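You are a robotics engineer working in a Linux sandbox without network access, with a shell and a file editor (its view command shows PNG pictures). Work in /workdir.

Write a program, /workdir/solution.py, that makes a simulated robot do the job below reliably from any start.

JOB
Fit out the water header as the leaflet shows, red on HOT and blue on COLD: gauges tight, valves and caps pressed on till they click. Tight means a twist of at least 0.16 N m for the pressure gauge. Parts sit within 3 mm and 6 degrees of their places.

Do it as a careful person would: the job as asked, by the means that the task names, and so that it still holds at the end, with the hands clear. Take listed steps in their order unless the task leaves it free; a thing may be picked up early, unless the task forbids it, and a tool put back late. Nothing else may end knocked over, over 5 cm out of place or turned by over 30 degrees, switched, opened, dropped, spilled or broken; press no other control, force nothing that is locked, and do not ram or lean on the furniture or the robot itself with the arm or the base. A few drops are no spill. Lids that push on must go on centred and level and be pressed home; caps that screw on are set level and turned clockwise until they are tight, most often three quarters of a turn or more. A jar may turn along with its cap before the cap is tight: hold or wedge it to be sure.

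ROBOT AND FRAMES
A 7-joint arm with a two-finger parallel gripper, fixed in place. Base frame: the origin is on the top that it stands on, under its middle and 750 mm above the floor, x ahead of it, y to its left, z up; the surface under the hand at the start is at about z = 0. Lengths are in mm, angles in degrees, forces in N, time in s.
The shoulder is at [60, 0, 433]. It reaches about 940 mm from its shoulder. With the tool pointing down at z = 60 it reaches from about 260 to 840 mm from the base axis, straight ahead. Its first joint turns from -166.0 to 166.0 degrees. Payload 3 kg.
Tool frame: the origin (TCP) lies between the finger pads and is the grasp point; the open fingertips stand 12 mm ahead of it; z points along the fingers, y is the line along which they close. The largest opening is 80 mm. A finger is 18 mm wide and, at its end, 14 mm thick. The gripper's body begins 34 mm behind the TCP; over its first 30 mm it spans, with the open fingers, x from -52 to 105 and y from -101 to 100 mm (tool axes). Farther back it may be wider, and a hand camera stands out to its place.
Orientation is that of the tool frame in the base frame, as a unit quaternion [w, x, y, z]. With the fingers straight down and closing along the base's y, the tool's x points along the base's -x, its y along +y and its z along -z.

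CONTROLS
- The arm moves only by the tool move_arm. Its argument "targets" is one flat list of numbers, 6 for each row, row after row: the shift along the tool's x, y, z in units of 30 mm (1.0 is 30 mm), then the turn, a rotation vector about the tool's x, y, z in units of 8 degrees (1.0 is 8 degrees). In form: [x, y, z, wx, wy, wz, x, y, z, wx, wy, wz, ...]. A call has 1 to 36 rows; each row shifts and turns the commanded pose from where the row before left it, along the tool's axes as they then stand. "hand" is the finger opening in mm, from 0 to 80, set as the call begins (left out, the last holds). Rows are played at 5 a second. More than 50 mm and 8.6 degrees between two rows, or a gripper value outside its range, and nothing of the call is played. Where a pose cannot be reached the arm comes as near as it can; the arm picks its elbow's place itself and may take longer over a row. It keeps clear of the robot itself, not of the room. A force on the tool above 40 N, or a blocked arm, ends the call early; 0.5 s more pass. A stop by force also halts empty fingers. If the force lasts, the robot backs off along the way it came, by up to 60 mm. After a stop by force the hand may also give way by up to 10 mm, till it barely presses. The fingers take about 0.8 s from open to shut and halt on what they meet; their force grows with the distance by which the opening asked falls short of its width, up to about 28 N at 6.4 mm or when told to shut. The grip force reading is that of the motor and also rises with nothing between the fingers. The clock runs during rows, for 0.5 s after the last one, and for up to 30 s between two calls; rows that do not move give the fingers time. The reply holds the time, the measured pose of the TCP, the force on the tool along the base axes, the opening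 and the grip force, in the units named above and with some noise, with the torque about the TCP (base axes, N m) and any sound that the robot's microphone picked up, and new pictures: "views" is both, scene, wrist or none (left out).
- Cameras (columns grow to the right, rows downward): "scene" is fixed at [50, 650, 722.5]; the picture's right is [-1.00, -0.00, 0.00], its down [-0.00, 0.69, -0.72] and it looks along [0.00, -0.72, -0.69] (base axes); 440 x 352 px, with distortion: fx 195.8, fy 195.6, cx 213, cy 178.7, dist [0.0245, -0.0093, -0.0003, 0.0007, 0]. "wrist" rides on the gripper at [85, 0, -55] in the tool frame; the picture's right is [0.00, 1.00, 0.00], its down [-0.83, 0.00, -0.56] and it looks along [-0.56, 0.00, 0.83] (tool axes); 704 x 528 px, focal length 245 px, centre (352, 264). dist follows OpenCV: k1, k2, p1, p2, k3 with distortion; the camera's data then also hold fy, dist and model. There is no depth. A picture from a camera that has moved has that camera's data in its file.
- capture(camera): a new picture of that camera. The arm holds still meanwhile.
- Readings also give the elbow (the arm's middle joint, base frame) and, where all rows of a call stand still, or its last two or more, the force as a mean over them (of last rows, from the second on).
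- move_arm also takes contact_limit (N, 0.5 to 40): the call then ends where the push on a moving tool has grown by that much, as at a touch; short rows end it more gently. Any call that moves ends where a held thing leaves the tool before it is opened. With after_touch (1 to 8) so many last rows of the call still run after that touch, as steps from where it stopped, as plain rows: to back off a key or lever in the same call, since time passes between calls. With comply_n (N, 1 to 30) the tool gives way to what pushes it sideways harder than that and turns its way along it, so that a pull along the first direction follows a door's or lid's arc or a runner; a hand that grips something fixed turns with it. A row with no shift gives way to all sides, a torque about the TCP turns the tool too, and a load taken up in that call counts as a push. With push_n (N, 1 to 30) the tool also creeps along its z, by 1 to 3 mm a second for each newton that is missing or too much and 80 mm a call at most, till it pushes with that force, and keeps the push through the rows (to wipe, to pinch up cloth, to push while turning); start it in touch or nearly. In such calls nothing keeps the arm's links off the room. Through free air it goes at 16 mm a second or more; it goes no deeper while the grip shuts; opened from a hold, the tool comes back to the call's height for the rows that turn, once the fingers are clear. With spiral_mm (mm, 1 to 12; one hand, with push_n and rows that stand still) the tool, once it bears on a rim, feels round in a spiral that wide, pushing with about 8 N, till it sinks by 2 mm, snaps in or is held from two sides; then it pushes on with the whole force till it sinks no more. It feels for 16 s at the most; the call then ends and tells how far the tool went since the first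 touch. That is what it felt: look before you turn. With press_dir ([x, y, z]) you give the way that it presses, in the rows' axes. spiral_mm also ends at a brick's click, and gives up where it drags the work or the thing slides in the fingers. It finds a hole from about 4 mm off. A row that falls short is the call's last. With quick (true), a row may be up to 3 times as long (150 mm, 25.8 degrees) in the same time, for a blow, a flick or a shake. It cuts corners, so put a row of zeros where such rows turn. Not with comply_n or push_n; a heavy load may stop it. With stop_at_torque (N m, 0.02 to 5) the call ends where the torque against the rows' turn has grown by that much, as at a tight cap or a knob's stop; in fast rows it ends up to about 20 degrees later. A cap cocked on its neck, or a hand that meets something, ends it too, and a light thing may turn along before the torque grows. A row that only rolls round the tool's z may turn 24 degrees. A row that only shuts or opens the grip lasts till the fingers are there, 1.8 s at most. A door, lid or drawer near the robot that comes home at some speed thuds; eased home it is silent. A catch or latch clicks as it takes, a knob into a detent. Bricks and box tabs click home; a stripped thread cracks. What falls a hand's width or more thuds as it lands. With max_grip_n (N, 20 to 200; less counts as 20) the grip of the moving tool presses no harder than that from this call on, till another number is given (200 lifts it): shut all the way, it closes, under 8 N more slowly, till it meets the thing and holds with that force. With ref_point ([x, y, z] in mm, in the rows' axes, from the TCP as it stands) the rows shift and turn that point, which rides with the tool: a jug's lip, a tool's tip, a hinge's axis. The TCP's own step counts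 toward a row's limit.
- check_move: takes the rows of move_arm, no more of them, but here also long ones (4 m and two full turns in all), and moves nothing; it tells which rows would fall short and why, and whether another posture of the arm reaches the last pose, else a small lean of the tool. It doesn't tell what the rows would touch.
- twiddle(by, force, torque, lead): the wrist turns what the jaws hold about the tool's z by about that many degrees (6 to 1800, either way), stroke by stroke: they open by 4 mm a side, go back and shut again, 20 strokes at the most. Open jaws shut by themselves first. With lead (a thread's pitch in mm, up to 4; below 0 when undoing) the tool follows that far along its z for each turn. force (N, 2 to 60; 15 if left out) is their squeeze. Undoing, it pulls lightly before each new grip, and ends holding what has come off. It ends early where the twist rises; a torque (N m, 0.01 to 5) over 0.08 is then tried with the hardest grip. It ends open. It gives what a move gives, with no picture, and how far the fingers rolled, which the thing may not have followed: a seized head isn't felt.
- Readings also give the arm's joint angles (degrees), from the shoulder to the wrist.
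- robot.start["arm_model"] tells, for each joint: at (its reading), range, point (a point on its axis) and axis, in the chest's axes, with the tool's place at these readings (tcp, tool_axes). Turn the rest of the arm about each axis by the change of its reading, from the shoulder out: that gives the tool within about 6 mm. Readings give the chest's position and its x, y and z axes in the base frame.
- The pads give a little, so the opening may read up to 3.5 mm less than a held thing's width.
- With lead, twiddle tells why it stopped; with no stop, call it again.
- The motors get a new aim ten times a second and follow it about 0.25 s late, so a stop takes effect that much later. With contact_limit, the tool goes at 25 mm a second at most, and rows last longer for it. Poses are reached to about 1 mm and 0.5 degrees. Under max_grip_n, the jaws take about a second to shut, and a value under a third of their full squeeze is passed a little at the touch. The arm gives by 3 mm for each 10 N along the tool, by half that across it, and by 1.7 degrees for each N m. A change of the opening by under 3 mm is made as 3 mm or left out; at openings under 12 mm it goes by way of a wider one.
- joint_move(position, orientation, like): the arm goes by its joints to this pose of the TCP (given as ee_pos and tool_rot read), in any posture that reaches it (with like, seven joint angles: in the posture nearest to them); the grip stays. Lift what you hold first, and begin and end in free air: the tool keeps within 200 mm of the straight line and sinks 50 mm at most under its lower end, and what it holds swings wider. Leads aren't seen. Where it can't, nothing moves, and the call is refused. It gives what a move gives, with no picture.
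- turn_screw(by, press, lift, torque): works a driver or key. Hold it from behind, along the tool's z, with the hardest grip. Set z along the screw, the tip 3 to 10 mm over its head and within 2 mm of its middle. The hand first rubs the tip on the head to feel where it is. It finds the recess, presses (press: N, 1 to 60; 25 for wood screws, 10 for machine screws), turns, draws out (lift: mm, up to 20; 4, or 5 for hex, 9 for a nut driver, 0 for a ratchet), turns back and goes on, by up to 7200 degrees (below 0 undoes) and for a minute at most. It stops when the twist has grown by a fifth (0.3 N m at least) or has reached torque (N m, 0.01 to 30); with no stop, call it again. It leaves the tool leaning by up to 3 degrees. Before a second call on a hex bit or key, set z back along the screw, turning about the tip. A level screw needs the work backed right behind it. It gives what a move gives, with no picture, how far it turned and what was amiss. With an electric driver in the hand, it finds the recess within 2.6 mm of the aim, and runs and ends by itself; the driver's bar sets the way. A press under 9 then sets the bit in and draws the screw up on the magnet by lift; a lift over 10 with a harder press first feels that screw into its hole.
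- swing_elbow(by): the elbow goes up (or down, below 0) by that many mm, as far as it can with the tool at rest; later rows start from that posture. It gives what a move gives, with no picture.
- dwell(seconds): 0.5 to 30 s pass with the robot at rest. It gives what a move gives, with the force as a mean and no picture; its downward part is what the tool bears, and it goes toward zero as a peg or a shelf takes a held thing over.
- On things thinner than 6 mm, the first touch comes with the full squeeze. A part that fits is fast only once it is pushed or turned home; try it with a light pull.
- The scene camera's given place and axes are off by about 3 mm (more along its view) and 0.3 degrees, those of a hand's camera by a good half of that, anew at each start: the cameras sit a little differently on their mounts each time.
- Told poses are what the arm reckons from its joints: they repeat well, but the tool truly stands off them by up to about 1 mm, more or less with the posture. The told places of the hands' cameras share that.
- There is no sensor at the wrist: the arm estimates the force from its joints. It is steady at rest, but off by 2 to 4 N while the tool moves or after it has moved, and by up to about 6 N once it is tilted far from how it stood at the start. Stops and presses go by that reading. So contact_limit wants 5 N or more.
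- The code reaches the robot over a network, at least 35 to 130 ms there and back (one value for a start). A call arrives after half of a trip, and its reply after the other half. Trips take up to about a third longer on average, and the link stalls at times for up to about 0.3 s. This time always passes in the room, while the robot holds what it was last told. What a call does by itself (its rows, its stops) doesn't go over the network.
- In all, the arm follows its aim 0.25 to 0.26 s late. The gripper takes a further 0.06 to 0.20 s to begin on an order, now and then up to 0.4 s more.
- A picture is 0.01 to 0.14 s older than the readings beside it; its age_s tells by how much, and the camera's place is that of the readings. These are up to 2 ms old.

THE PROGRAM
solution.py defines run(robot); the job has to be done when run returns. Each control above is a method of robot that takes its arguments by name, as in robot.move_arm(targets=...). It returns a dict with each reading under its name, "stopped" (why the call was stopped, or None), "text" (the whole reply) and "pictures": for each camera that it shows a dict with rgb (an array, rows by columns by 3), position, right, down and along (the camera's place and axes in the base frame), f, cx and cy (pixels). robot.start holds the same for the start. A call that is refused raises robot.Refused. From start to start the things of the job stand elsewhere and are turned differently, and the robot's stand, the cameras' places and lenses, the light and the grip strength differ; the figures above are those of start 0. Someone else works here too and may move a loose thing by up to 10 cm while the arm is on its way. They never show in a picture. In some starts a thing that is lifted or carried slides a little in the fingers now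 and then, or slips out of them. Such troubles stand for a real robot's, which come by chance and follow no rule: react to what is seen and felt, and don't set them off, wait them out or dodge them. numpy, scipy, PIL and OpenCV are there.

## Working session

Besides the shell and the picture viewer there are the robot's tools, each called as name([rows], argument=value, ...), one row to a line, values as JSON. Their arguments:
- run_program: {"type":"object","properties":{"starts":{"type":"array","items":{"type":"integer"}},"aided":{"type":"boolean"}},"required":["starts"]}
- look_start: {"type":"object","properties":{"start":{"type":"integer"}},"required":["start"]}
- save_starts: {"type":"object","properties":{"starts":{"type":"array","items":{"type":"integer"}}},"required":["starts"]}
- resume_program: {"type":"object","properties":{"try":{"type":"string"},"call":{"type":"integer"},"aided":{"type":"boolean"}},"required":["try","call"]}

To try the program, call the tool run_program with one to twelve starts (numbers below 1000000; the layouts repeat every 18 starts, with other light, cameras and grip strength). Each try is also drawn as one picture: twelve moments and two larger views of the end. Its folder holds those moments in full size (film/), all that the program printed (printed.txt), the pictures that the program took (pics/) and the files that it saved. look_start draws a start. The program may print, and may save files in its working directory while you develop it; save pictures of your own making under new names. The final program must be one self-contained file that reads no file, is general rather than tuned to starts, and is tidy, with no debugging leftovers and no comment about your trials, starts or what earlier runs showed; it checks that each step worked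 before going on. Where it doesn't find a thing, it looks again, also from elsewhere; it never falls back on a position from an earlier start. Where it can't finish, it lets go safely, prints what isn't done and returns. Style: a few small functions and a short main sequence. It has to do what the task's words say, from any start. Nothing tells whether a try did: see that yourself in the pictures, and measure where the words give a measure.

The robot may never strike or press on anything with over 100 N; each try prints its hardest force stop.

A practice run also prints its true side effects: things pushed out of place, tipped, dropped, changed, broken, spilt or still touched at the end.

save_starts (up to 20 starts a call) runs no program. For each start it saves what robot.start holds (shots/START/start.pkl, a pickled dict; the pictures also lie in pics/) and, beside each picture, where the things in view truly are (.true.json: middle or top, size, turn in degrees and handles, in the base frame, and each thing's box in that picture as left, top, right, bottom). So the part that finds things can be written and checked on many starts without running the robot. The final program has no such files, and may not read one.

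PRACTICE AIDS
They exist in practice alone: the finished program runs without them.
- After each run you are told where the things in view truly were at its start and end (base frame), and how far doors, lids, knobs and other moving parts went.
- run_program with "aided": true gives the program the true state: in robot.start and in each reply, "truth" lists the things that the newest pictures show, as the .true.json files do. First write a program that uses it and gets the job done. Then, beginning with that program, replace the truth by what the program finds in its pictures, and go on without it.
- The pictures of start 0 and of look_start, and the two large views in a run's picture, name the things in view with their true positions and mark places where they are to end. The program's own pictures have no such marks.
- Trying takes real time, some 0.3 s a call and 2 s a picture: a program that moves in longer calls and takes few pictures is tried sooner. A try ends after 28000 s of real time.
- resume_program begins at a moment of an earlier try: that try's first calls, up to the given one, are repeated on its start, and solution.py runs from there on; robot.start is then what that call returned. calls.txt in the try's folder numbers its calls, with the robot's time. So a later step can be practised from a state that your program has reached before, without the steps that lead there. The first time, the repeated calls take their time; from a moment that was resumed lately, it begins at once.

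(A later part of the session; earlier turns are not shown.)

run_program(starts=[7,9,10,11,13,14,17,1], aided=true)

```text
start 7: the program crashed; ended at 80 s after 47 calls; force stops 26, the hardest at 56 N; side effects: sack truck was pushed out of place; sack truck is still touched; picture: runs/033_start7/film.png
truly, at the start (base frame, mm): red pipe stub middle [435.0, -50.0, 45.0], turned -90.0 degrees; red pipe stub middle [435.0, 0.0, 45.0], turned -90.0 degrees; red pipe stub middle [435.0, 50.0, 45.0], turned -90.0 degrees; blue pipe stub middle [399.0, -529.0, 45.0], turned -102.0 degrees; blue pipe stub middle [388.0, -577.0, 45.0], turned -102.0 degrees; blue pipe stub middle [377.0, -626.0, 45.0], turned -102.0 degrees; red valve middle [288.0, -283.0, 11.0], turned 98.0 degrees; test cap middle [309.0, -167.0, 14.0], turned -19.0 degrees; red valve middle [257.0, 135.0, 11.0], turned -28.0 degrees; test cap middle [507.0, -51.0, 14.0], turned 59.0 degrees; red valve middle [498.0, 13.0, 11.0], turned -148.0 degrees; test cap middle [335.0, -40.0, 14.0], turned -94.0 degrees; blue valve middle [288.0, -241.0, 11.0], turned -79.0 degrees; test cap middle [155.0, -383.0, 14.0], turned 32.0 degrees; blue valve middle [252.0, -388.0, 11.0], turned 68.0 degrees; test cap middle [495.0, -624.0, 14.0], turned -156.0 degrees
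truly, at the end (base frame, mm): red pipe stub middle [435.0, -50.0, 45.0], turned -90.0 degrees; red pipe stub middle [435.0, 0.0, 45.0], turned -90.0 degrees; red pipe stub middle [435.0, 50.0, 45.0], turned -90.0 degrees; blue pipe stub middle [399.0, -529.0, 45.0], turned -102.0 degrees; blue pipe stub middle [388.0, -577.0, 45.0], turned -102.0 degrees; blue pipe stub middle [377.0, -626.0, 45.0], turned -102.0 degrees; red valve middle [288.0, -283.0, 11.0], turned 98.0 degrees; test cap middle [309.0, -167.0, 14.0], turned -19.0 degrees; red valve middle [257.0, 135.0, 11.0], turned -28.0 degrees; test cap middle [507.0, -51.0, 14.0], turned 59.0 degrees; red valve middle [498.0, 13.0, 11.0], turned -148.0 degrees; test cap middle [335.0, -40.0, 14.0], turned -94.0 degrees; blue valve middle [288.0, -241.0, 11.0], turned -79.0 degrees; test cap middle [155.0, -383.0, 14.0], turned 32.0 degrees; blue valve middle [252.0, -388.0, 11.0], turned 68.0 degrees; test cap middle [495.0, -624.0, 14.0], turned -156.0 degrees
the tool passed its limit at 40 N (the readings are from after the stop); the commanded pose is now the measured one.
The gauge on HOT: a move was stopped: the force on the tool passed its limit at 56 N (the readings are from after the stop); the commanded pose is now the measured one.
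The gauge on HOT: a move was stopped: the force on the tool passed its limit at 46 N (the readings are from after the stop); the commanded pose is now the measured one.
The gauge on HOT: a move was stopped: the force on the tool passed its limit at 40 N (the readings are from after the stop); the commanded pose is now the measured one.
The gauge on HOT: a move was stopped: the force on the tool passed its limit at 40 N (the readings are from after the stop); the commanded pose is now the measured one.
The gauge on HOT: a move was stopped: the force on the tool passed its limit at 40 N (the readings are from after the stop); the commanded pose is now the measured one.
The gauge on HOT: a move was stopped: the force on the tool passed its limit at 40 N (the readings are from after the stop); the commanded pose is now the measured one.
Stopped: gauge on HOT could not be fitted.
Not done: gauge on HOT, gauge on COLD, red valve on HOT outlet 1, red valve on HOT outlet 2, red valve on HOT outlet 3, blue valve on COLD outlet 1, blue valve on COLD outlet 2, blue valve on COLD outlet 3, red stub on HOT outlet 1, red stub on HOT outlet 2, red stub on HOT outlet 3, blue stub on COLD outlet 1, blue stub on COLD outlet 2, blue stub on COLD outlet 3, cap on HOT outlet 1, cap on HOT outlet 2, cap on HOT outlet 3, cap on COLD outlet 1, cap on COLD outlet 2, cap on COLD outlet 3
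Traceback (most recent call last):
  File "solution.py", line 1706, in run
    f.travel(f.scene.header@hand_pose((40,-110,300),90,0),80); l=f.arm.call('capture',camera='wrist')
    ~~~~~~~~^^^^^^^^^^^^^^^^^^^^^^^^^^^^^^^^^^^^^^^^^^^^^^^^^
  File "solution.py", line 1304, in travel
    arm.reach(over, joints)
    ~~~~~~~~~^^^^^^^^^^^^^^
  File "solution.py", line 1009, in reach
    raise Trouble(f"a move was stopped: {reply['stopped']}")
<run_path>.Trouble: a move was stopped: the force on the tool passed its limit at 43 N (the readings are from after the stop); the commanded pose is now the measured one

start 9: the program ran to its end; ended at 1367 s after 795 calls; force stops 2, the hardest at 40 N; side effects: none; picture: runs/033_start9/film.png
truly, at the start (base frame, mm): red pipe stub middle [426.0, -9.0, 45.0], turned -97.0 degrees; red pipe stub middle [432.0, 41.0, 45.0], turned -97.0 degrees; red pipe stub middle [438.0, 90.0, 45.0], turned -97.0 degrees; blue pipe stub middle [407.0, -478.0, 45.0], turned -101.0 degrees; blue pipe stub middle [397.0, -527.0, 45.0], turned -101.0 degrees; blue pipe stub middle [388.0, -576.0, 45.0], turned -101.0 degrees; red valve middle [518.0, 88.0, 11.0], turned 143.0 degrees; test cap middle [477.0, 219.0, 14.0], turned 157.0 degrees; red valve middle [296.0, -81.0, 11.0], turned 118.0 degrees; test cap middle [213.0, 171.0, 14.0], turned 3.0 degrees; red valve middle [515.0, -17.0, 11.0], turned -176.0 degrees; test cap middle [322.0, 121.0, 14.0], turned -123.0 degrees; blue valve middle [333.0, -281.0, 12.0], turned -15.0 degrees; test cap middle [207.0, -314.0, 14.0], turned 87.0 degrees; blue valve middle [326.0, -734.0, 11.0], turned 180.0 degrees; blue valve middle [266.0, -503.0, 11.0], turned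 -179.0 degrees
truly, at the end (base frame, mm): red pipe stub middle [482.0, -275.0, 134.0], turned -45.0 degrees; red pipe stub middle [482.0, -200.0, 134.0], turned -45.0 degrees; red pipe stub middle [482.0, -125.0, 134.0], turned 55.0 degrees; blue pipe stub middle [397.0, -125.0, 134.0], turned -152.0 degrees; blue pipe stub middle [398.0, -200.0, 134.0], turned -169.0 degrees; blue pipe stub middle [397.0, -275.0, 134.0], turned -32.0 degrees; red valve middle [476.0, -125.0, 85.0], turned -89.0 degrees; test cap middle [482.0, -200.0, 170.0], turned 8.0 degrees; red valve middle [476.0, -275.0, 85.0], turned -89.0 degrees; test cap middle [398.0, -275.0, 170.0], turned 18.0 degrees; red valve middle [476.0, -200.0, 85.0], turned -89.0 degrees; test cap middle [398.0, -200.0, 170.0], turned -171.0 degrees; blue valve middle [392.0, -275.0, 85.0], turned -88.0 degrees; test cap middle [397.0, -125.0, 170.0], turned -143.0 degrees; blue valve middle [392.0, -125.0, 85.0], turned -89.0 degrees; test cap middle [482.0, -125.0, 170.0], turned -62.0 degrees
The red valve on HOT outlet 1: the part slipped out of the fingers.
The red valve on HOT outlet 2: the fingers did not get hold of the red valve.
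MOVED blue valve [ 115.56 -495.3    28.5 ]
The red stub on HOT outlet 1: the red stub sits askew in the fingers.
All parts are fitted.
calls 795 t 1366.5 cpu 115

start 10: the program ran to its end; ended at 1272 s after 747 calls; force stops 0; side effects: none; picture: runs/033_start10/film.png
truly, at the start (base frame, mm): red pipe stub middle [427.0, 281.0, 45.0], turned -81.0 degrees; red pipe stub middle [420.0, 331.0, 45.0], turned -81.0 degrees; red pipe stub middle [412.0, 380.0, 45.0], turned -81.0 degrees; blue pipe stub middle [360.0, -189.0, 45.0], turned -95.0 degrees; blue pipe stub middle [355.0, -238.0, 45.0], turned -95.0 degrees; blue pipe stub middle [351.0, -288.0, 45.0], turned -95.0 degrees; red valve middle [230.0, 412.0, 11.0], turned -12.0 degrees; test cap middle [367.0, 481.0, 14.0], turned 77.0 degrees; red valve middle [517.0, 511.0, 11.0], turned -92.0 degrees; test cap middle [284.0, 83.0, 14.0], turned -63.0 degrees; red valve middle [509.0, 288.0, 11.0], turned 79.0 degrees; test cap middle [259.0, 537.0, 14.0], turned 159.0 degrees; blue valve middle [105.0, -281.0, 11.0], turned 66.0 degrees; test cap middle [495.0, -183.0, 14.0], turned -88.0 degrees; blue valve middle [484.0, -380.0, 11.0], turned 80.0 degrees; test cap middle [287.0, -3.0, 14.0], turned 54.0 degrees
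truly, at the end (base frame, mm): red pipe stub middle [483.0, 25.0, 134.0], turned 179.0 degrees; red pipe stub middle [482.0, 174.0, 134.0], turned 90.0 degrees; red pipe stub middle [483.0, 100.0, 134.0], turned -102.0 degrees; blue pipe stub middle [400.0, 25.0, 134.0], turned -27.0 degrees; blue pipe stub middle [399.0, 101.0, 134.0], turned -154.0 degrees; blue pipe stub middle [400.0, 175.0, 134.0], turned -138.0 degrees; red valve middle [477.0, 100.0, 85.0], turned -90.0 degrees; test cap middle [401.0, 174.0, 170.0], turned 20.0 degrees; red valve middle [476.0, 175.0, 85.0], turned -90.0 degrees; test cap middle [400.0, 25.0, 170.0], turned -80.0 degrees; red valve middle [477.0, 25.0, 85.0], turned -90.0 degrees; test cap middle [484.0, 100.0, 170.0], turned -37.0 degrees; blue valve middle [393.0, 175.0, 85.0], turned -90.0 degrees; test cap middle [399.0, 101.0, 170.0], turned -174.0 degrees; blue valve middle [393.0, 25.0, 85.0], turned -90.0 degrees; test cap middle [483.0, 174.0, 170.0], turned 28.0 degrees
MOVED blue valve [ 334.91 -435.86   28.5 ]
MOVED blue valve [  54.82 -434.9    13.69]
The cap on COLD outlet 3: the fingers did not get hold of the cap.
All parts are fitted.
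calls 747 t 1272.4 cpu 104

start 11: the program ran to its end; ended at 1300 s after 774 calls; force stops 0; side effects: none; picture: runs/033_start11/film.png
truly, at the start (base frame, mm): red pipe stub middle [246.0, 259.0, 45.0], turned -66.0 degrees; red pipe stub middle [226.0, 305.0, 45.0], turned -66.0 degrees; red pipe stub middle [206.0, 351.0, 45.0], turned -66.0 degrees; blue pipe stub middle [710.0, -23.0, 45.0], turned -36.0 degrees; blue pipe stub middle [750.0, -52.0, 45.0], turned -36.0 degrees; blue pipe stub middle [791.0, -82.0, 45.0], turned -36.0 degrees; red valve middle [339.0, 88.0, 11.0], turned -113.0 degrees; test cap middle [279.0, 124.0, 14.0], turned -131.0 degrees; red valve middle [319.0, 393.0, 11.0], turned -4.0 degrees; test cap middle [248.0, 72.0, 14.0], turned 28.0 degrees; red valve middle [106.0, 504.0, 11.0], turned -76.0 degrees; test cap middle [220.0, 429.0, 14.0], turned 115.0 degrees; blue valve middle [572.0, -152.0, 11.0], turned -130.0 degrees; test cap middle [665.0, -234.0, 14.0], turned -66.0 degrees; blue valve middle [354.0, -63.0, 11.0], turned -170.0 degrees; test cap middle [509.0, -28.0, 14.0], turned -87.0 degrees
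truly, at the end (base frame, mm): red pipe stub middle [536.0, 146.0, 134.0], turned -74.0 degrees; red pipe stub middle [482.0, 199.0, 134.0], turned 134.0 degrees; red pipe stub middle [429.0, 252.0, 134.0], turned 134.0 degrees; blue pipe stub middle [371.0, 192.0, 134.0], turned -137.0 degrees; blue pipe stub middle [423.0, 140.0, 134.0], turned -123.0 degrees; blue pipe stub middle [478.0, 87.0, 134.0], turned -51.0 degrees; red valve middle [531.0, 142.0, 85.0], turned -45.0 degrees; test cap middle [478.0, 87.0, 170.0], turned -91.0 degrees; red valve middle [478.0, 195.0, 85.0], turned -44.0 degrees; test cap middle [423.0, 140.0, 170.0], turned 67.0 degrees; red valve middle [425.0, 248.0, 85.0], turned -44.0 degrees; test cap middle [482.0, 199.0, 170.0], turned 70.0 degrees; blue valve middle [419.0, 136.0, 85.0], turned -45.0 degrees; test cap middle [371.0, 192.0, 170.0], turned -144.0 degrees; blue valve middle [366.0, 189.0, 85.0], turned -45.0 degrees; test cap middle [429.0, 252.0, 170.0], turned -37.0 degrees
MOVED blue valve [ 446.68 -141.66   13.69]
The cap on COLD outlet 1: the fingers did not get hold of the cap.
MOVED cap [ 666.15 -235.14   13.9 ]
All parts are fitted.
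calls 774 t 1299.8 cpu 108

start 13: the program ran to its end; ended at 1225 s after 708 calls; force stops 0; side effects: none; picture: runs/033_start13/film.png
truly, at the start (base frame, mm): red pipe stub middle [390.0, 221.0, 45.0], turned -46.0 degrees; red pipe stub middle [355.0, 257.0, 45.0], turned -46.0 degrees; red pipe stub middle [321.0, 293.0, 45.0], turned -46.0 degrees; blue pipe stub middle [739.0, -135.0, 45.0], turned -48.0 degrees; blue pipe stub middle [772.0, -172.0, 45.0], turned -48.0 degrees; blue pipe stub middle [806.0, -209.0, 45.0], turned -48.0 degrees; red valve middle [435.0, 301.0, 11.0], turned 147.0 degrees; test cap middle [396.0, -31.0, 14.0], turned -132.0 degrees; red valve middle [115.0, 334.0, 11.0], turned -48.0 degrees; test cap middle [260.0, 427.0, 14.0], turned 4.0 degrees; red valve middle [297.0, 90.0, 11.0], turned 34.0 degrees; test cap middle [244.0, 238.0, 14.0], turned -169.0 degrees; blue valve middle [549.0, -225.0, 11.0], turned 95.0 degrees; test cap middle [665.0, -351.0, 14.0], turned -17.0 degrees; blue valve middle [738.0, -404.0, 11.0], turned -124.0 degrees; test cap middle [661.0, -150.0, 14.0], turned -92.0 degrees
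truly, at the end (base frame, mm): red pipe stub middle [500.0, 183.0, 134.0], turned 17.0 degrees; red pipe stub middle [605.0, 76.0, 134.0], turned 168.0 degrees; red pipe stub middle [552.0, 130.0, 134.0], turned -179.0 degrees; blue pipe stub middle [440.0, 123.0, 134.0], turned -132.0 degrees; blue pipe stub middle [494.0, 70.0, 134.0], turned -50.0 degrees; blue pipe stub middle [546.0, 17.0, 134.0], turned -26.0 degrees; red valve middle [602.0, 72.0, 85.0], turned -44.0 degrees; test cap middle [439.0, 123.0, 170.0], turned 170.0 degrees; red valve middle [549.0, 125.0, 85.0], turned -44.0 degrees; test cap middle [605.0, 76.0, 170.0], turned 34.0 degrees; red valve middle [496.0, 178.0, 85.0], turned -45.0 degrees; test cap middle [494.0, 71.0, 170.0], turned -104.0 degrees; blue valve middle [489.0, 66.0, 85.0], turned -45.0 degrees; test cap middle [500.0, 184.0, 170.0], turned 12.0 degrees; blue valve middle [543.0, 12.0, 85.0], turned -44.0 degrees; test cap middle [552.0, 130.0, 170.0], turned -20.0 degrees
All parts are fitted.
calls 708 t 1224.5 cpu 88

start 14: the program ran to its end; ended at 1298 s after 782 calls; force stops 0; side effects: none; picture: runs/033_start14/film.png
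truly, at the start (base frame, mm): red pipe stub middle [366.0, 265.0, 45.0], turned -46.0 degrees; red pipe stub middle [332.0, 301.0, 45.0], turned -46.0 degrees; red pipe stub middle [297.0, 337.0, 45.0], turned -46.0 degrees; blue pipe stub middle [734.0, -3.0, 45.0], turned -47.0 degrees; blue pipe stub middle [768.0, -39.0, 45.0], turned -47.0 degrees; blue pipe stub middle [802.0, -76.0, 45.0], turned -47.0 degrees; red valve middle [337.0, 111.0, 11.0], turned -97.0 degrees; test cap middle [183.0, 317.0, 14.0], turned -90.0 degrees; red valve middle [331.0, 428.0, 11.0], turned -128.0 degrees; test cap middle [392.0, 1.0, 14.0], turned 21.0 degrees; red valve middle [400.0, 342.0, 11.0], turned -165.0 degrees; test cap middle [142.0, 235.0, 14.0], turned 36.0 degrees; blue valve middle [378.0, -121.0, 11.0], turned -140.0 degrees; test cap middle [572.0, -126.0, 14.0], turned 162.0 degrees; blue valve middle [627.0, -302.0, 11.0], turned 171.0 degrees; test cap middle [702.0, -268.0, 14.0], turned 32.0 degrees
truly, at the end (base frame, mm): red pipe stub middle [571.0, 111.0, 134.0], turned 17.0 degrees; red pipe stub middle [464.0, 217.0, 134.0], turned -45.0 degrees; red pipe stub middle [518.0, 163.0, 134.0], turned -32.0 degrees; blue pipe stub middle [512.0, 51.0, 134.0], turned -60.0 degrees; blue pipe stub middle [458.0, 104.0, 134.0], turned -70.0 degrees; blue pipe stub middle [406.0, 157.0, 134.0], turned -80.0 degrees; red valve middle [461.0, 213.0, 85.0], turned -44.0 degrees; test cap middle [406.0, 157.0, 170.0], turned -67.0 degrees; red valve middle [514.0, 160.0, 85.0], turned -45.0 degrees; test cap middle [458.0, 104.0, 170.0], turned 48.0 degrees; red valve middle [567.0, 107.0, 85.0], turned -45.0 degrees; test cap middle [512.0, 51.0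, 170.0], turned 51.0 degrees; blue valve middle [454.0, 101.0, 85.0], turned -46.0 degrees; test cap middle [518.0, 163.0, 170.0], turned 104.0 degrees; blue valve middle [401.0, 153.0, 85.0], turned -44.0 degrees; test cap middle [571.0, 111.0, 170.0], turned -9.0 degrees
MOVED gauge [243.79  90.26  19.51]
MOVED gauge [202.39  47.07  19.43]
MOVED red valve [ 438.55 -276.13   13.68]
MOVED blue valve [ 452.68 -290.8    28.5 ]
All parts are fitted.
calls 782 t 1298.2 cpu 101

start 17: the program ran to its end; ended at 1233 s after 717 calls; force stops 16, the hardest at 66 N; side effects: sack truck tipped; sack truck was pushed out of place; picture: runs/033_start17/film.png
truly, at the start (base frame, mm): red pipe stub middle [435.0, -50.0, 45.0], turned -90.0 degrees; red pipe stub middle [435.0, 0.0, 45.0], turned -90.0 degrees; red pipe stub middle [435.0, 50.0, 45.0], turned -90.0 degrees; blue pipe stub middle [447.0, -531.0, 45.0], turned -71.0 degrees; blue pipe stub middle [463.0, -578.0, 45.0], turned -71.0 degrees; blue pipe stub middle [480.0, -626.0, 45.0], turned -71.0 degrees; red valve middle [305.0, 19.0, 11.0], turned 76.0 degrees; test cap middle [311.0, -285.0, 14.0], turned -72.0 degrees; red valve middle [228.0, -136.0, 11.0], turned -176.0 degrees; test cap middle [492.0, -93.0, 14.0], turned 8.0 degrees; red valve middle [330.0, -213.0, 12.0], turned -41.0 degrees; test cap middle [304.0, -51.0, 14.0], turned -24.0 degrees; blue valve middle [301.0, -602.0, 11.0], turned -109.0 degrees; test cap middle [212.0, -346.0, 14.0], turned -162.0 degrees; blue valve middle [289.0, -467.0, 11.0], turned -88.0 degrees; test cap middle [287.0, -404.0, 14.0], turned -168.0 degrees
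truly, at the end (base frame, mm): red pipe stub middle [482.0, -249.0, 134.0], turned 132.0 degrees; red pipe stub middle [482.0, -324.0, 134.0], turned 119.0 degrees; red pipe stub middle [482.0, -174.0, 134.0], turned 134.0 degrees; blue pipe stub middle [398.0, -174.0, 134.0], turned -47.0 degrees; blue pipe stub middle [398.0, -249.0, 134.0], turned -86.0 degrees; blue pipe stub middle [399.0, -325.0, 134.0], turned -9.0 degrees; red valve middle [476.0, -175.0, 85.0], turned -90.0 degrees; test cap middle [398.0, -249.0, 170.0], turned -65.0 degrees; red valve middle [476.0, -325.0, 85.0], turned -89.0 degrees; test cap middle [482.0, -174.0, 170.0], turned 5.0 degrees; red valve middle [476.0, -250.0, 85.0], turned -89.0 degrees; test cap middle [399.0, -324.0, 170.0], turned -68.0 degrees; blue valve middle [392.0, -325.0, 85.0], turned -89.0 degrees; test cap middle [398.0, -174.0, 170.0], turned 180.0 degrees; blue valve middle [392.0, -250.0, 85.0], turned -88.0 degrees; test cap middle [482.0, -324.0, 170.0], turned -154.0 degrees
MOVED gauge [ 326.71 -798.66   19.38]
NOT HOME red valve on HOT outlet 1 True
MOVED blue valve [ 287.9  -710.08   13.65]
MOVED blue stub [ 481.7  -623.53   44.99]
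All parts are fitted.
calls 717 t 1232.4 cpu 87

start 1: the program ran to its end; ended at 1197 s after 689 calls; force stops 0; side effects: none; picture: runs/033_start1/film.png
truly, at the start (base frame, mm): red pipe stub middle [271.0, 188.0, 45.0], turned -70.0 degrees; red pipe stub middle [255.0, 235.0, 45.0], turned -70.0 degrees; red pipe stub middle [238.0, 282.0, 45.0], turned -70.0 degrees; blue pipe stub middle [614.0, -107.0, 45.0], turned -14.0 degrees; blue pipe stub middle [662.0, -119.0, 45.0], turned -14.0 degrees; blue pipe stub middle [711.0, -131.0, 45.0], turned -14.0 degrees; red valve middle [351.0, 65.0, 11.0], turned 16.0 degrees; test cap middle [148.0, 311.0, 14.0], turned -118.0 degrees; red valve middle [261.0, 459.0, 11.0], turned -163.0 degrees; test cap middle [300.0, 113.0, 14.0], turned 69.0 degrees; red valve middle [300.0, 361.0, 11.0], turned 19.0 degrees; test cap middle [377.0, 329.0, 14.0], turned 15.0 degrees; blue valve middle [447.0, -246.0, 11.0], turned 88.0 degrees; test cap middle [544.0, -397.0, 14.0], turned -176.0 degrees; blue valve middle [731.0, -274.0, 11.0], turned -173.0 degrees; test cap middle [350.0, -115.0, 14.0], turned 81.0 degrees
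truly, at the end (base frame, mm): red pipe stub middle [536.0, 146.0, 134.0], turned -64.0 degrees; red pipe stub middle [483.0, 199.0, 134.0], turned -60.0 degrees; red pipe stub middle [429.0, 252.0, 134.0], turned -93.0 degrees; blue pipe stub middle [370.0, 193.0, 134.0], turned -107.0 degrees; blue pipe stub middle [423.0, 140.0, 134.0], turned -108.0 degrees; blue pipe stub middle [477.0, 87.0, 134.0], turned -61.0 degrees; red valve middle [425.0, 248.0, 85.0], turned -45.0 degrees; test cap middle [423.0, 140.0, 170.0], turned -101.0 degrees; red valve middle [531.0, 142.0, 85.0], turned -45.0 degrees; test cap middle [429.0, 252.0, 170.0], turned 112.0 degrees; red valve middle [478.0, 195.0, 85.0], turned -44.0 degrees; test cap middle [477.0, 87.0, 170.0], turned -128.0 degrees; blue valve middle [472.0, 83.0, 85.0], turned -44.0 degrees; test cap middle [483.0, 199.0, 170.0], turned 121.0 degrees; blue valve middle [366.0, 189.0, 85.0], turned -46.0 degrees; test cap middle [370.0, 193.0, 170.0], turned 71.0 degrees
MOVED red valve [ 290.77 -298.07   28.5 ]
MOVED blue valve [ 672.75 -310.87   28.5 ]
MOVED blue valve [ 389.8  -255.06   13.7 ]
All parts are fitted.
calls 689 t 1197.1 cpu 101
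```

View /workdir/runs/033_start7/film.png

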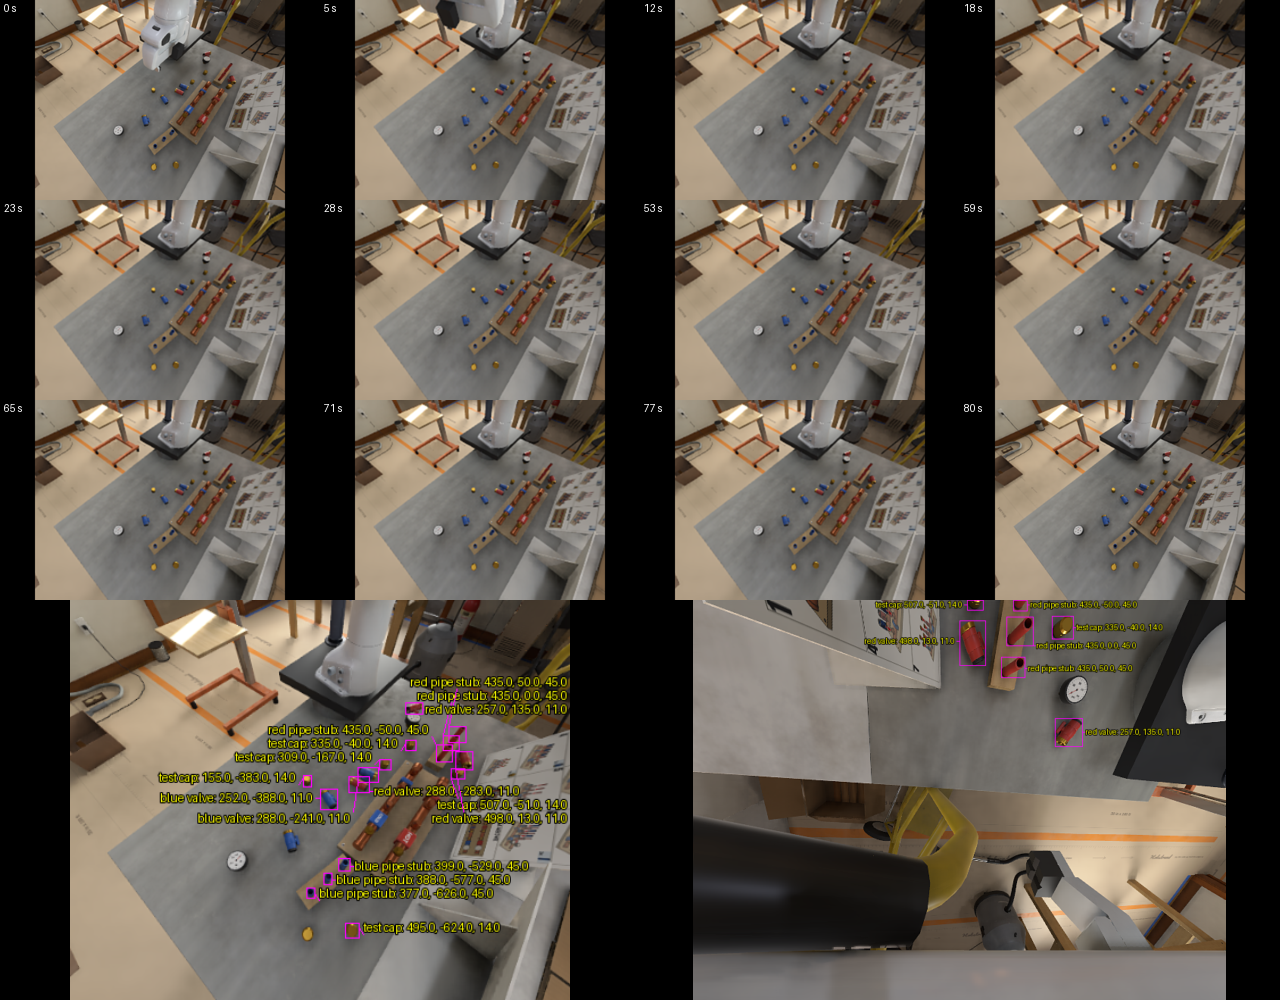

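```bash
cd /workdir; head -24 runs/033_start7/log.txt | cut -c1-200; echo; grep -n "passed its limit" runs/033_start17/log.txt | cut -c1-170 | head -20;  head -16 runs/033_start17/log.txt | cut -c1-200; grep -n "passed its limit" runs/033_start9/log.txt | cut -c1-170
```

```text
 #1 move_arm {'hand': 80.0} t 0.8 p [ 222.3 -378.5  275.9] F [0.0, 0.0, 0.0] gap 79.9 j [-66  -7  -1 154   0  34 -67]  
 #2 move_arm {} t 2.1 p [ 221.8 -377.8  400.4] F [2.2, -0.4, -1.9] gap 79.9 j [-65 -22  -2 146  -1  55 -66]  
 #3 joint_move {} t 3.6 p [ 199.5 -407.9  401.7] F [1.9, -1.3, -2.2] gap 79.9 j [-70 -14  -1 137   0  64 -33]  
 #4 joint_move {} t 5.2 p [ 176.4 -434.7  400. ] F [1.3, -0.1, 0.0] gap 79.9 j [-74  -6  -2 128   0  73   0]  
 #5 picture 1
 #6 joint_move {} t 7.2 p [ 417.  -274.1  399.8] F [1.0, -1.4, -0.4] gap 79.9 j [-40  -6   2 128   0  73   0]  
 #7 picture 2
 #8 joint_move {} t 9.8 p [509.8  -0.1 399.6] F [1.4, 1.3, 0.1] gap 79.9 j [ -5  -6   5 128   0  73   0]  
 #9 picture 3
 #10 joint_move {} t 11.7 p [416.3 274.2 400.4] F [0.8, -0.4, 0.2] gap 79.9 j [ 35  -6   2 128   0  73   0]  
 #11 picture 4
 #12 joint_move {} t 14.3 p [177.  434.3 400.4] F [-0.2, -0.7, -0.6] gap 79.9 j [ 72  -6   3 128   0  73   0]  
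 #13 picture 5
 #14 joint_move {} t 15.9 p [ 31.5 449.2 402.3] F [2.4, 0.5, -0.2] gap 79.9 j [100  -6  -7 128  -1  73   1]  
 #15 joint_move {} t 17.5 p [-111.9  415.4  400.3] F [2.4, -0.1, 1.2] gap 79.9 j [131  -6 -18 128  -2  73   2]  
 #16 picture 6
 #17 joint_move {} t 21.1 p [285.4 426.6 323. ] F [-0.1, 11.3, 5.3] gap 79.9 j [ 73   2 -10 131  -2  56 -42]  
 #18 joint_move {} t 22.9 p [465.4 275.2 277.9] F [-0.5, 6.8, -1.7] gap 79.9 j [ 42   6  -7 134  -4  46 -64] the force on the tool passed its limit at 40 N (the readings are from after the stop); the 
 #19 joint_move {} t 24.0 p [472.2 270.9 276.7] F [0.1, 6.8, -0.6] gap 79.9 j [ 42   7  -7 134  -5  45 -64] the force on the tool passed its limit at 43 N (the readings are from after the stop); the {
 #20 joint_move {} t 25.1 p [475.  271.1 276. ] F [0.4, 6.3, -0.7] gap 79.9 j [ 42   7  -7 133  -6  45 -59] the force on the tool passed its limit at 48 N (the readings are from after the stop); the {
 #21 move_arm {} t 27.1 p [474.4 270.5 293.8] F [1.1, 7.2, -2.8] gap 79.9 j [ 42   5  -7 133  -6  48 -60]  {'stops so far': '3, the hardest at 48 N'}
 #22 joint_move {} t 28.3 p [486.2 266.  294.2] F [2.5, 7.1, -0.1] gap 79.9 j [ 41   6  -8 131  -8  48 -59] the force on the tool passed its limit at 44 N (the readings are from after the stop); the {
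 #23 joint_move {} t 29.4 p [484.4 263.3 295. ] F [1.6, 6.3, 0.5] gap 79.9 j [ 41   6  -7 131  -8  50 -57] the force on the tool passed its limit at 47 N (the readings are from after the stop); the {'
header [ 439.79 -250.26] -90.05799460854628 missing {}

18: #18 joint_move {} t 24.0 p [466.  274.8 276. ] F [-0.4, 3.1, 0.2] gap 80.1 j [ 44   7  -9 134  -3  46 -66] the force on the tool passed its limit at 40 N (the reading
19: #19 joint_move {} t 25.2 p [473.3 270.2 274.7] F [-1.6, 6.8, 0.9] gap 80.1 j [ 44   7  -9 134  -4  45 -64] the force on the tool passed its limit at 43 N (the reading
20: #20 joint_move {} t 26.4 p [478.9 269.4 273.7] F [0.3, 6.3, -0.1] gap 80.1 j [ 44   8 -10 133  -6  45 -59] the force on the tool passed its limit at 59 N (the reading
22: #22 joint_move {} t 29.6 p [491.7 262.5 294.7] F [2.6, 6.4, -1.0] gap 80.1 j [ 43   7 -10 131  -7  48 -59] the force on the tool passed its limit at 44 N (the reading
23: #23 joint_move {} t 30.8 p [490.1 261.2 295.5] F [0.9, 6.7, 1.2] gap 80.1 j [ 43   7 -10 131  -7  49 -57] the force on the tool passed its limit at 42 N (the readings
24: #24 joint_move {} t 40.3 p [491.7 260.2 295.2] F [1.3, 7.0, -0.2] gap 80.1 j [ 43   7 -10 130  -8  49 -57] the force on the tool passed its limit at 59 N (the reading
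25: #25 joint_move {} t 41.5 p [491.8 256.4 294.7] F [2.4, 6.6, -0.4] gap 80.1 j [ 42   7 -10 131  -8  50 -57] the force on the tool passed its limit at 46 N (the reading
26: #26 joint_move {} t 42.6 p [492.6 253.3 294.1] F [1.3, 5.9, -1.1] gap 80.1 j [ 42   7 -10 131  -9  50 -56] the force on the tool passed its limit at 45 N (the reading
27: #27 joint_move {} t 43.8 p [492.5 252.6 294.4] F [1.2, 6.6, -0.6] gap 80.1 j [ 42   7 -10 131  -9  50 -56] the force on the tool passed its limit at 42 N (the reading
28: #28 joint_move {} t 44.9 p [493.2 251.  294.6] F [1.8, 5.5, 1.9] gap 80.1 j [ 42   7  -9 131 -10  50 -56] the force on the tool passed its limit at 50 N (the readings
29: #29 joint_move {} t 46.1 p [498.1 247.2 294. ] F [2.8, 4.8, 0.9] gap 80.1 j [ 41   7  -9 130 -12  50 -54] the force on the tool passed its limit at 66 N (the readings
30: #30 joint_move {} t 47.3 p [505.3 241.5 294.5] F [1.8, 5.9, -0.3] gap 80.1 j [ 41   8 -10 130 -13  50 -54] the force on the tool passed its limit at 53 N (the reading
31: #31 joint_move {} t 48.5 p [505.9 241.7 294.6] F [0.8, 6.4, -0.1] gap 80.1 j [ 41   8  -9 130 -13  50 -53] the force on the tool passed its limit at 45 N (the reading
32: #32 joint_move {} t 49.6 p [510.  239.9 295.9] F [2.0, 5.6, 2.1] gap 80.1 j [ 40   8  -9 129 -14  50 -54] the force on the tool passed its limit at 40 N (the readings
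33: #33 joint_move {} t 50.9 p [518.1 239.2 297.9] F [1.5, 6.3, 1.0] gap 80.1 j [ 40   9  -9 128 -14  51 -53] the force on the tool passed its limit at 45 N (the readings
34: #34 joint_move {} t 52.3 p [480.4 249.  300.8] F [2.3, 6.8, 2.4] gap 80.1 j [ 42   4  -8 133 -12  51 -39] the force on the tool passed its limit at 42 N (the readings
 #1 move_arm {'hand': 80.0} t 0.8 p [484.5 -26.1 349.1] F [0.2, -0.2, 0.1] gap 80.1 j [ -3 -14  -1 148   0  47  -3]  
 #2 move_arm {} t 2.0 p [483.8 -26.2 399.7] F [0.3, -0.1, 0.0] gap 80.1 j [ -3 -19  -1 144   0  55  -3]  
 #3 joint_move {} t 4.0 p [ 399.1 -278.   400.7] F [-0.6, -0.3, 0.1] gap 80.1 j [-38 -12  -1 136   0  64  -2]  
 #4 joint_move {} t 6.0 p [ 176.2 -435.4  400.2] F [0.7, -0.5, -0.1] gap 80.1 j [-74  -6  -2 128   0  73   0]  
 #5 picture 1
 #6 joint_move {} t 8.1 p [ 417.1 -274.   400.2] F [0.0, -0.2, 0.3] gap 80.1 j [-38  -6   1 128   0  73   0]  
 #7 picture 2
 #8 joint_move {} t 10.1 p [509.6   1.  399.6] F [0.9, -0.7, 1.3] gap 80.1 j [ -2  -6   2 128   0  73   0]  
 #9 picture 3
 #10 joint_move {} t 12.3 p [417.1 274.2 399.8] F [2.0, -0.1, -0.7] gap 80.1 j [ 34  -6   4 128   0  73   0]  
 #11 picture 4
 #12 joint_move {} t 15.0 p [177.7 434.4 400.5] F [1.9, -0.6, -0.1] gap 80.1 j [ 71  -6   4 128   0  73   0]  
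 #13 picture 5
 #14 joint_move {} t 16.8 p [ 31.5 448.4 401.5] F [1.8, 0.1, 0.5] gap 80.1 j [100  -6  -6 128  -1  73   1]  
 #15 joint_move {} t 18.5 p [-112.2  415.4  400.5] F [1.2, -0.6, -0.8] gap 80.1 j [132  -6 -19 128  -2  73   2]  
 #16 picture 6
16: #16 joint_move {} t 21.0 p [197.3 450.1 334.8] F [-1.4, 0.2, -0.9] gap 80.0 j [107   0 -33 132  -2  58 -32] the force on the tool passed its limit at 40 N (the readin
499: #403 move_arm {} t 793.1 p [ -0.1 -41.7 108.7] F [-0.9, -2.3, 1.9] gap 23.2 j [-30  23   0 154  -1   2 -27] stopped in row 3: the force on the tool passed its limit 
```

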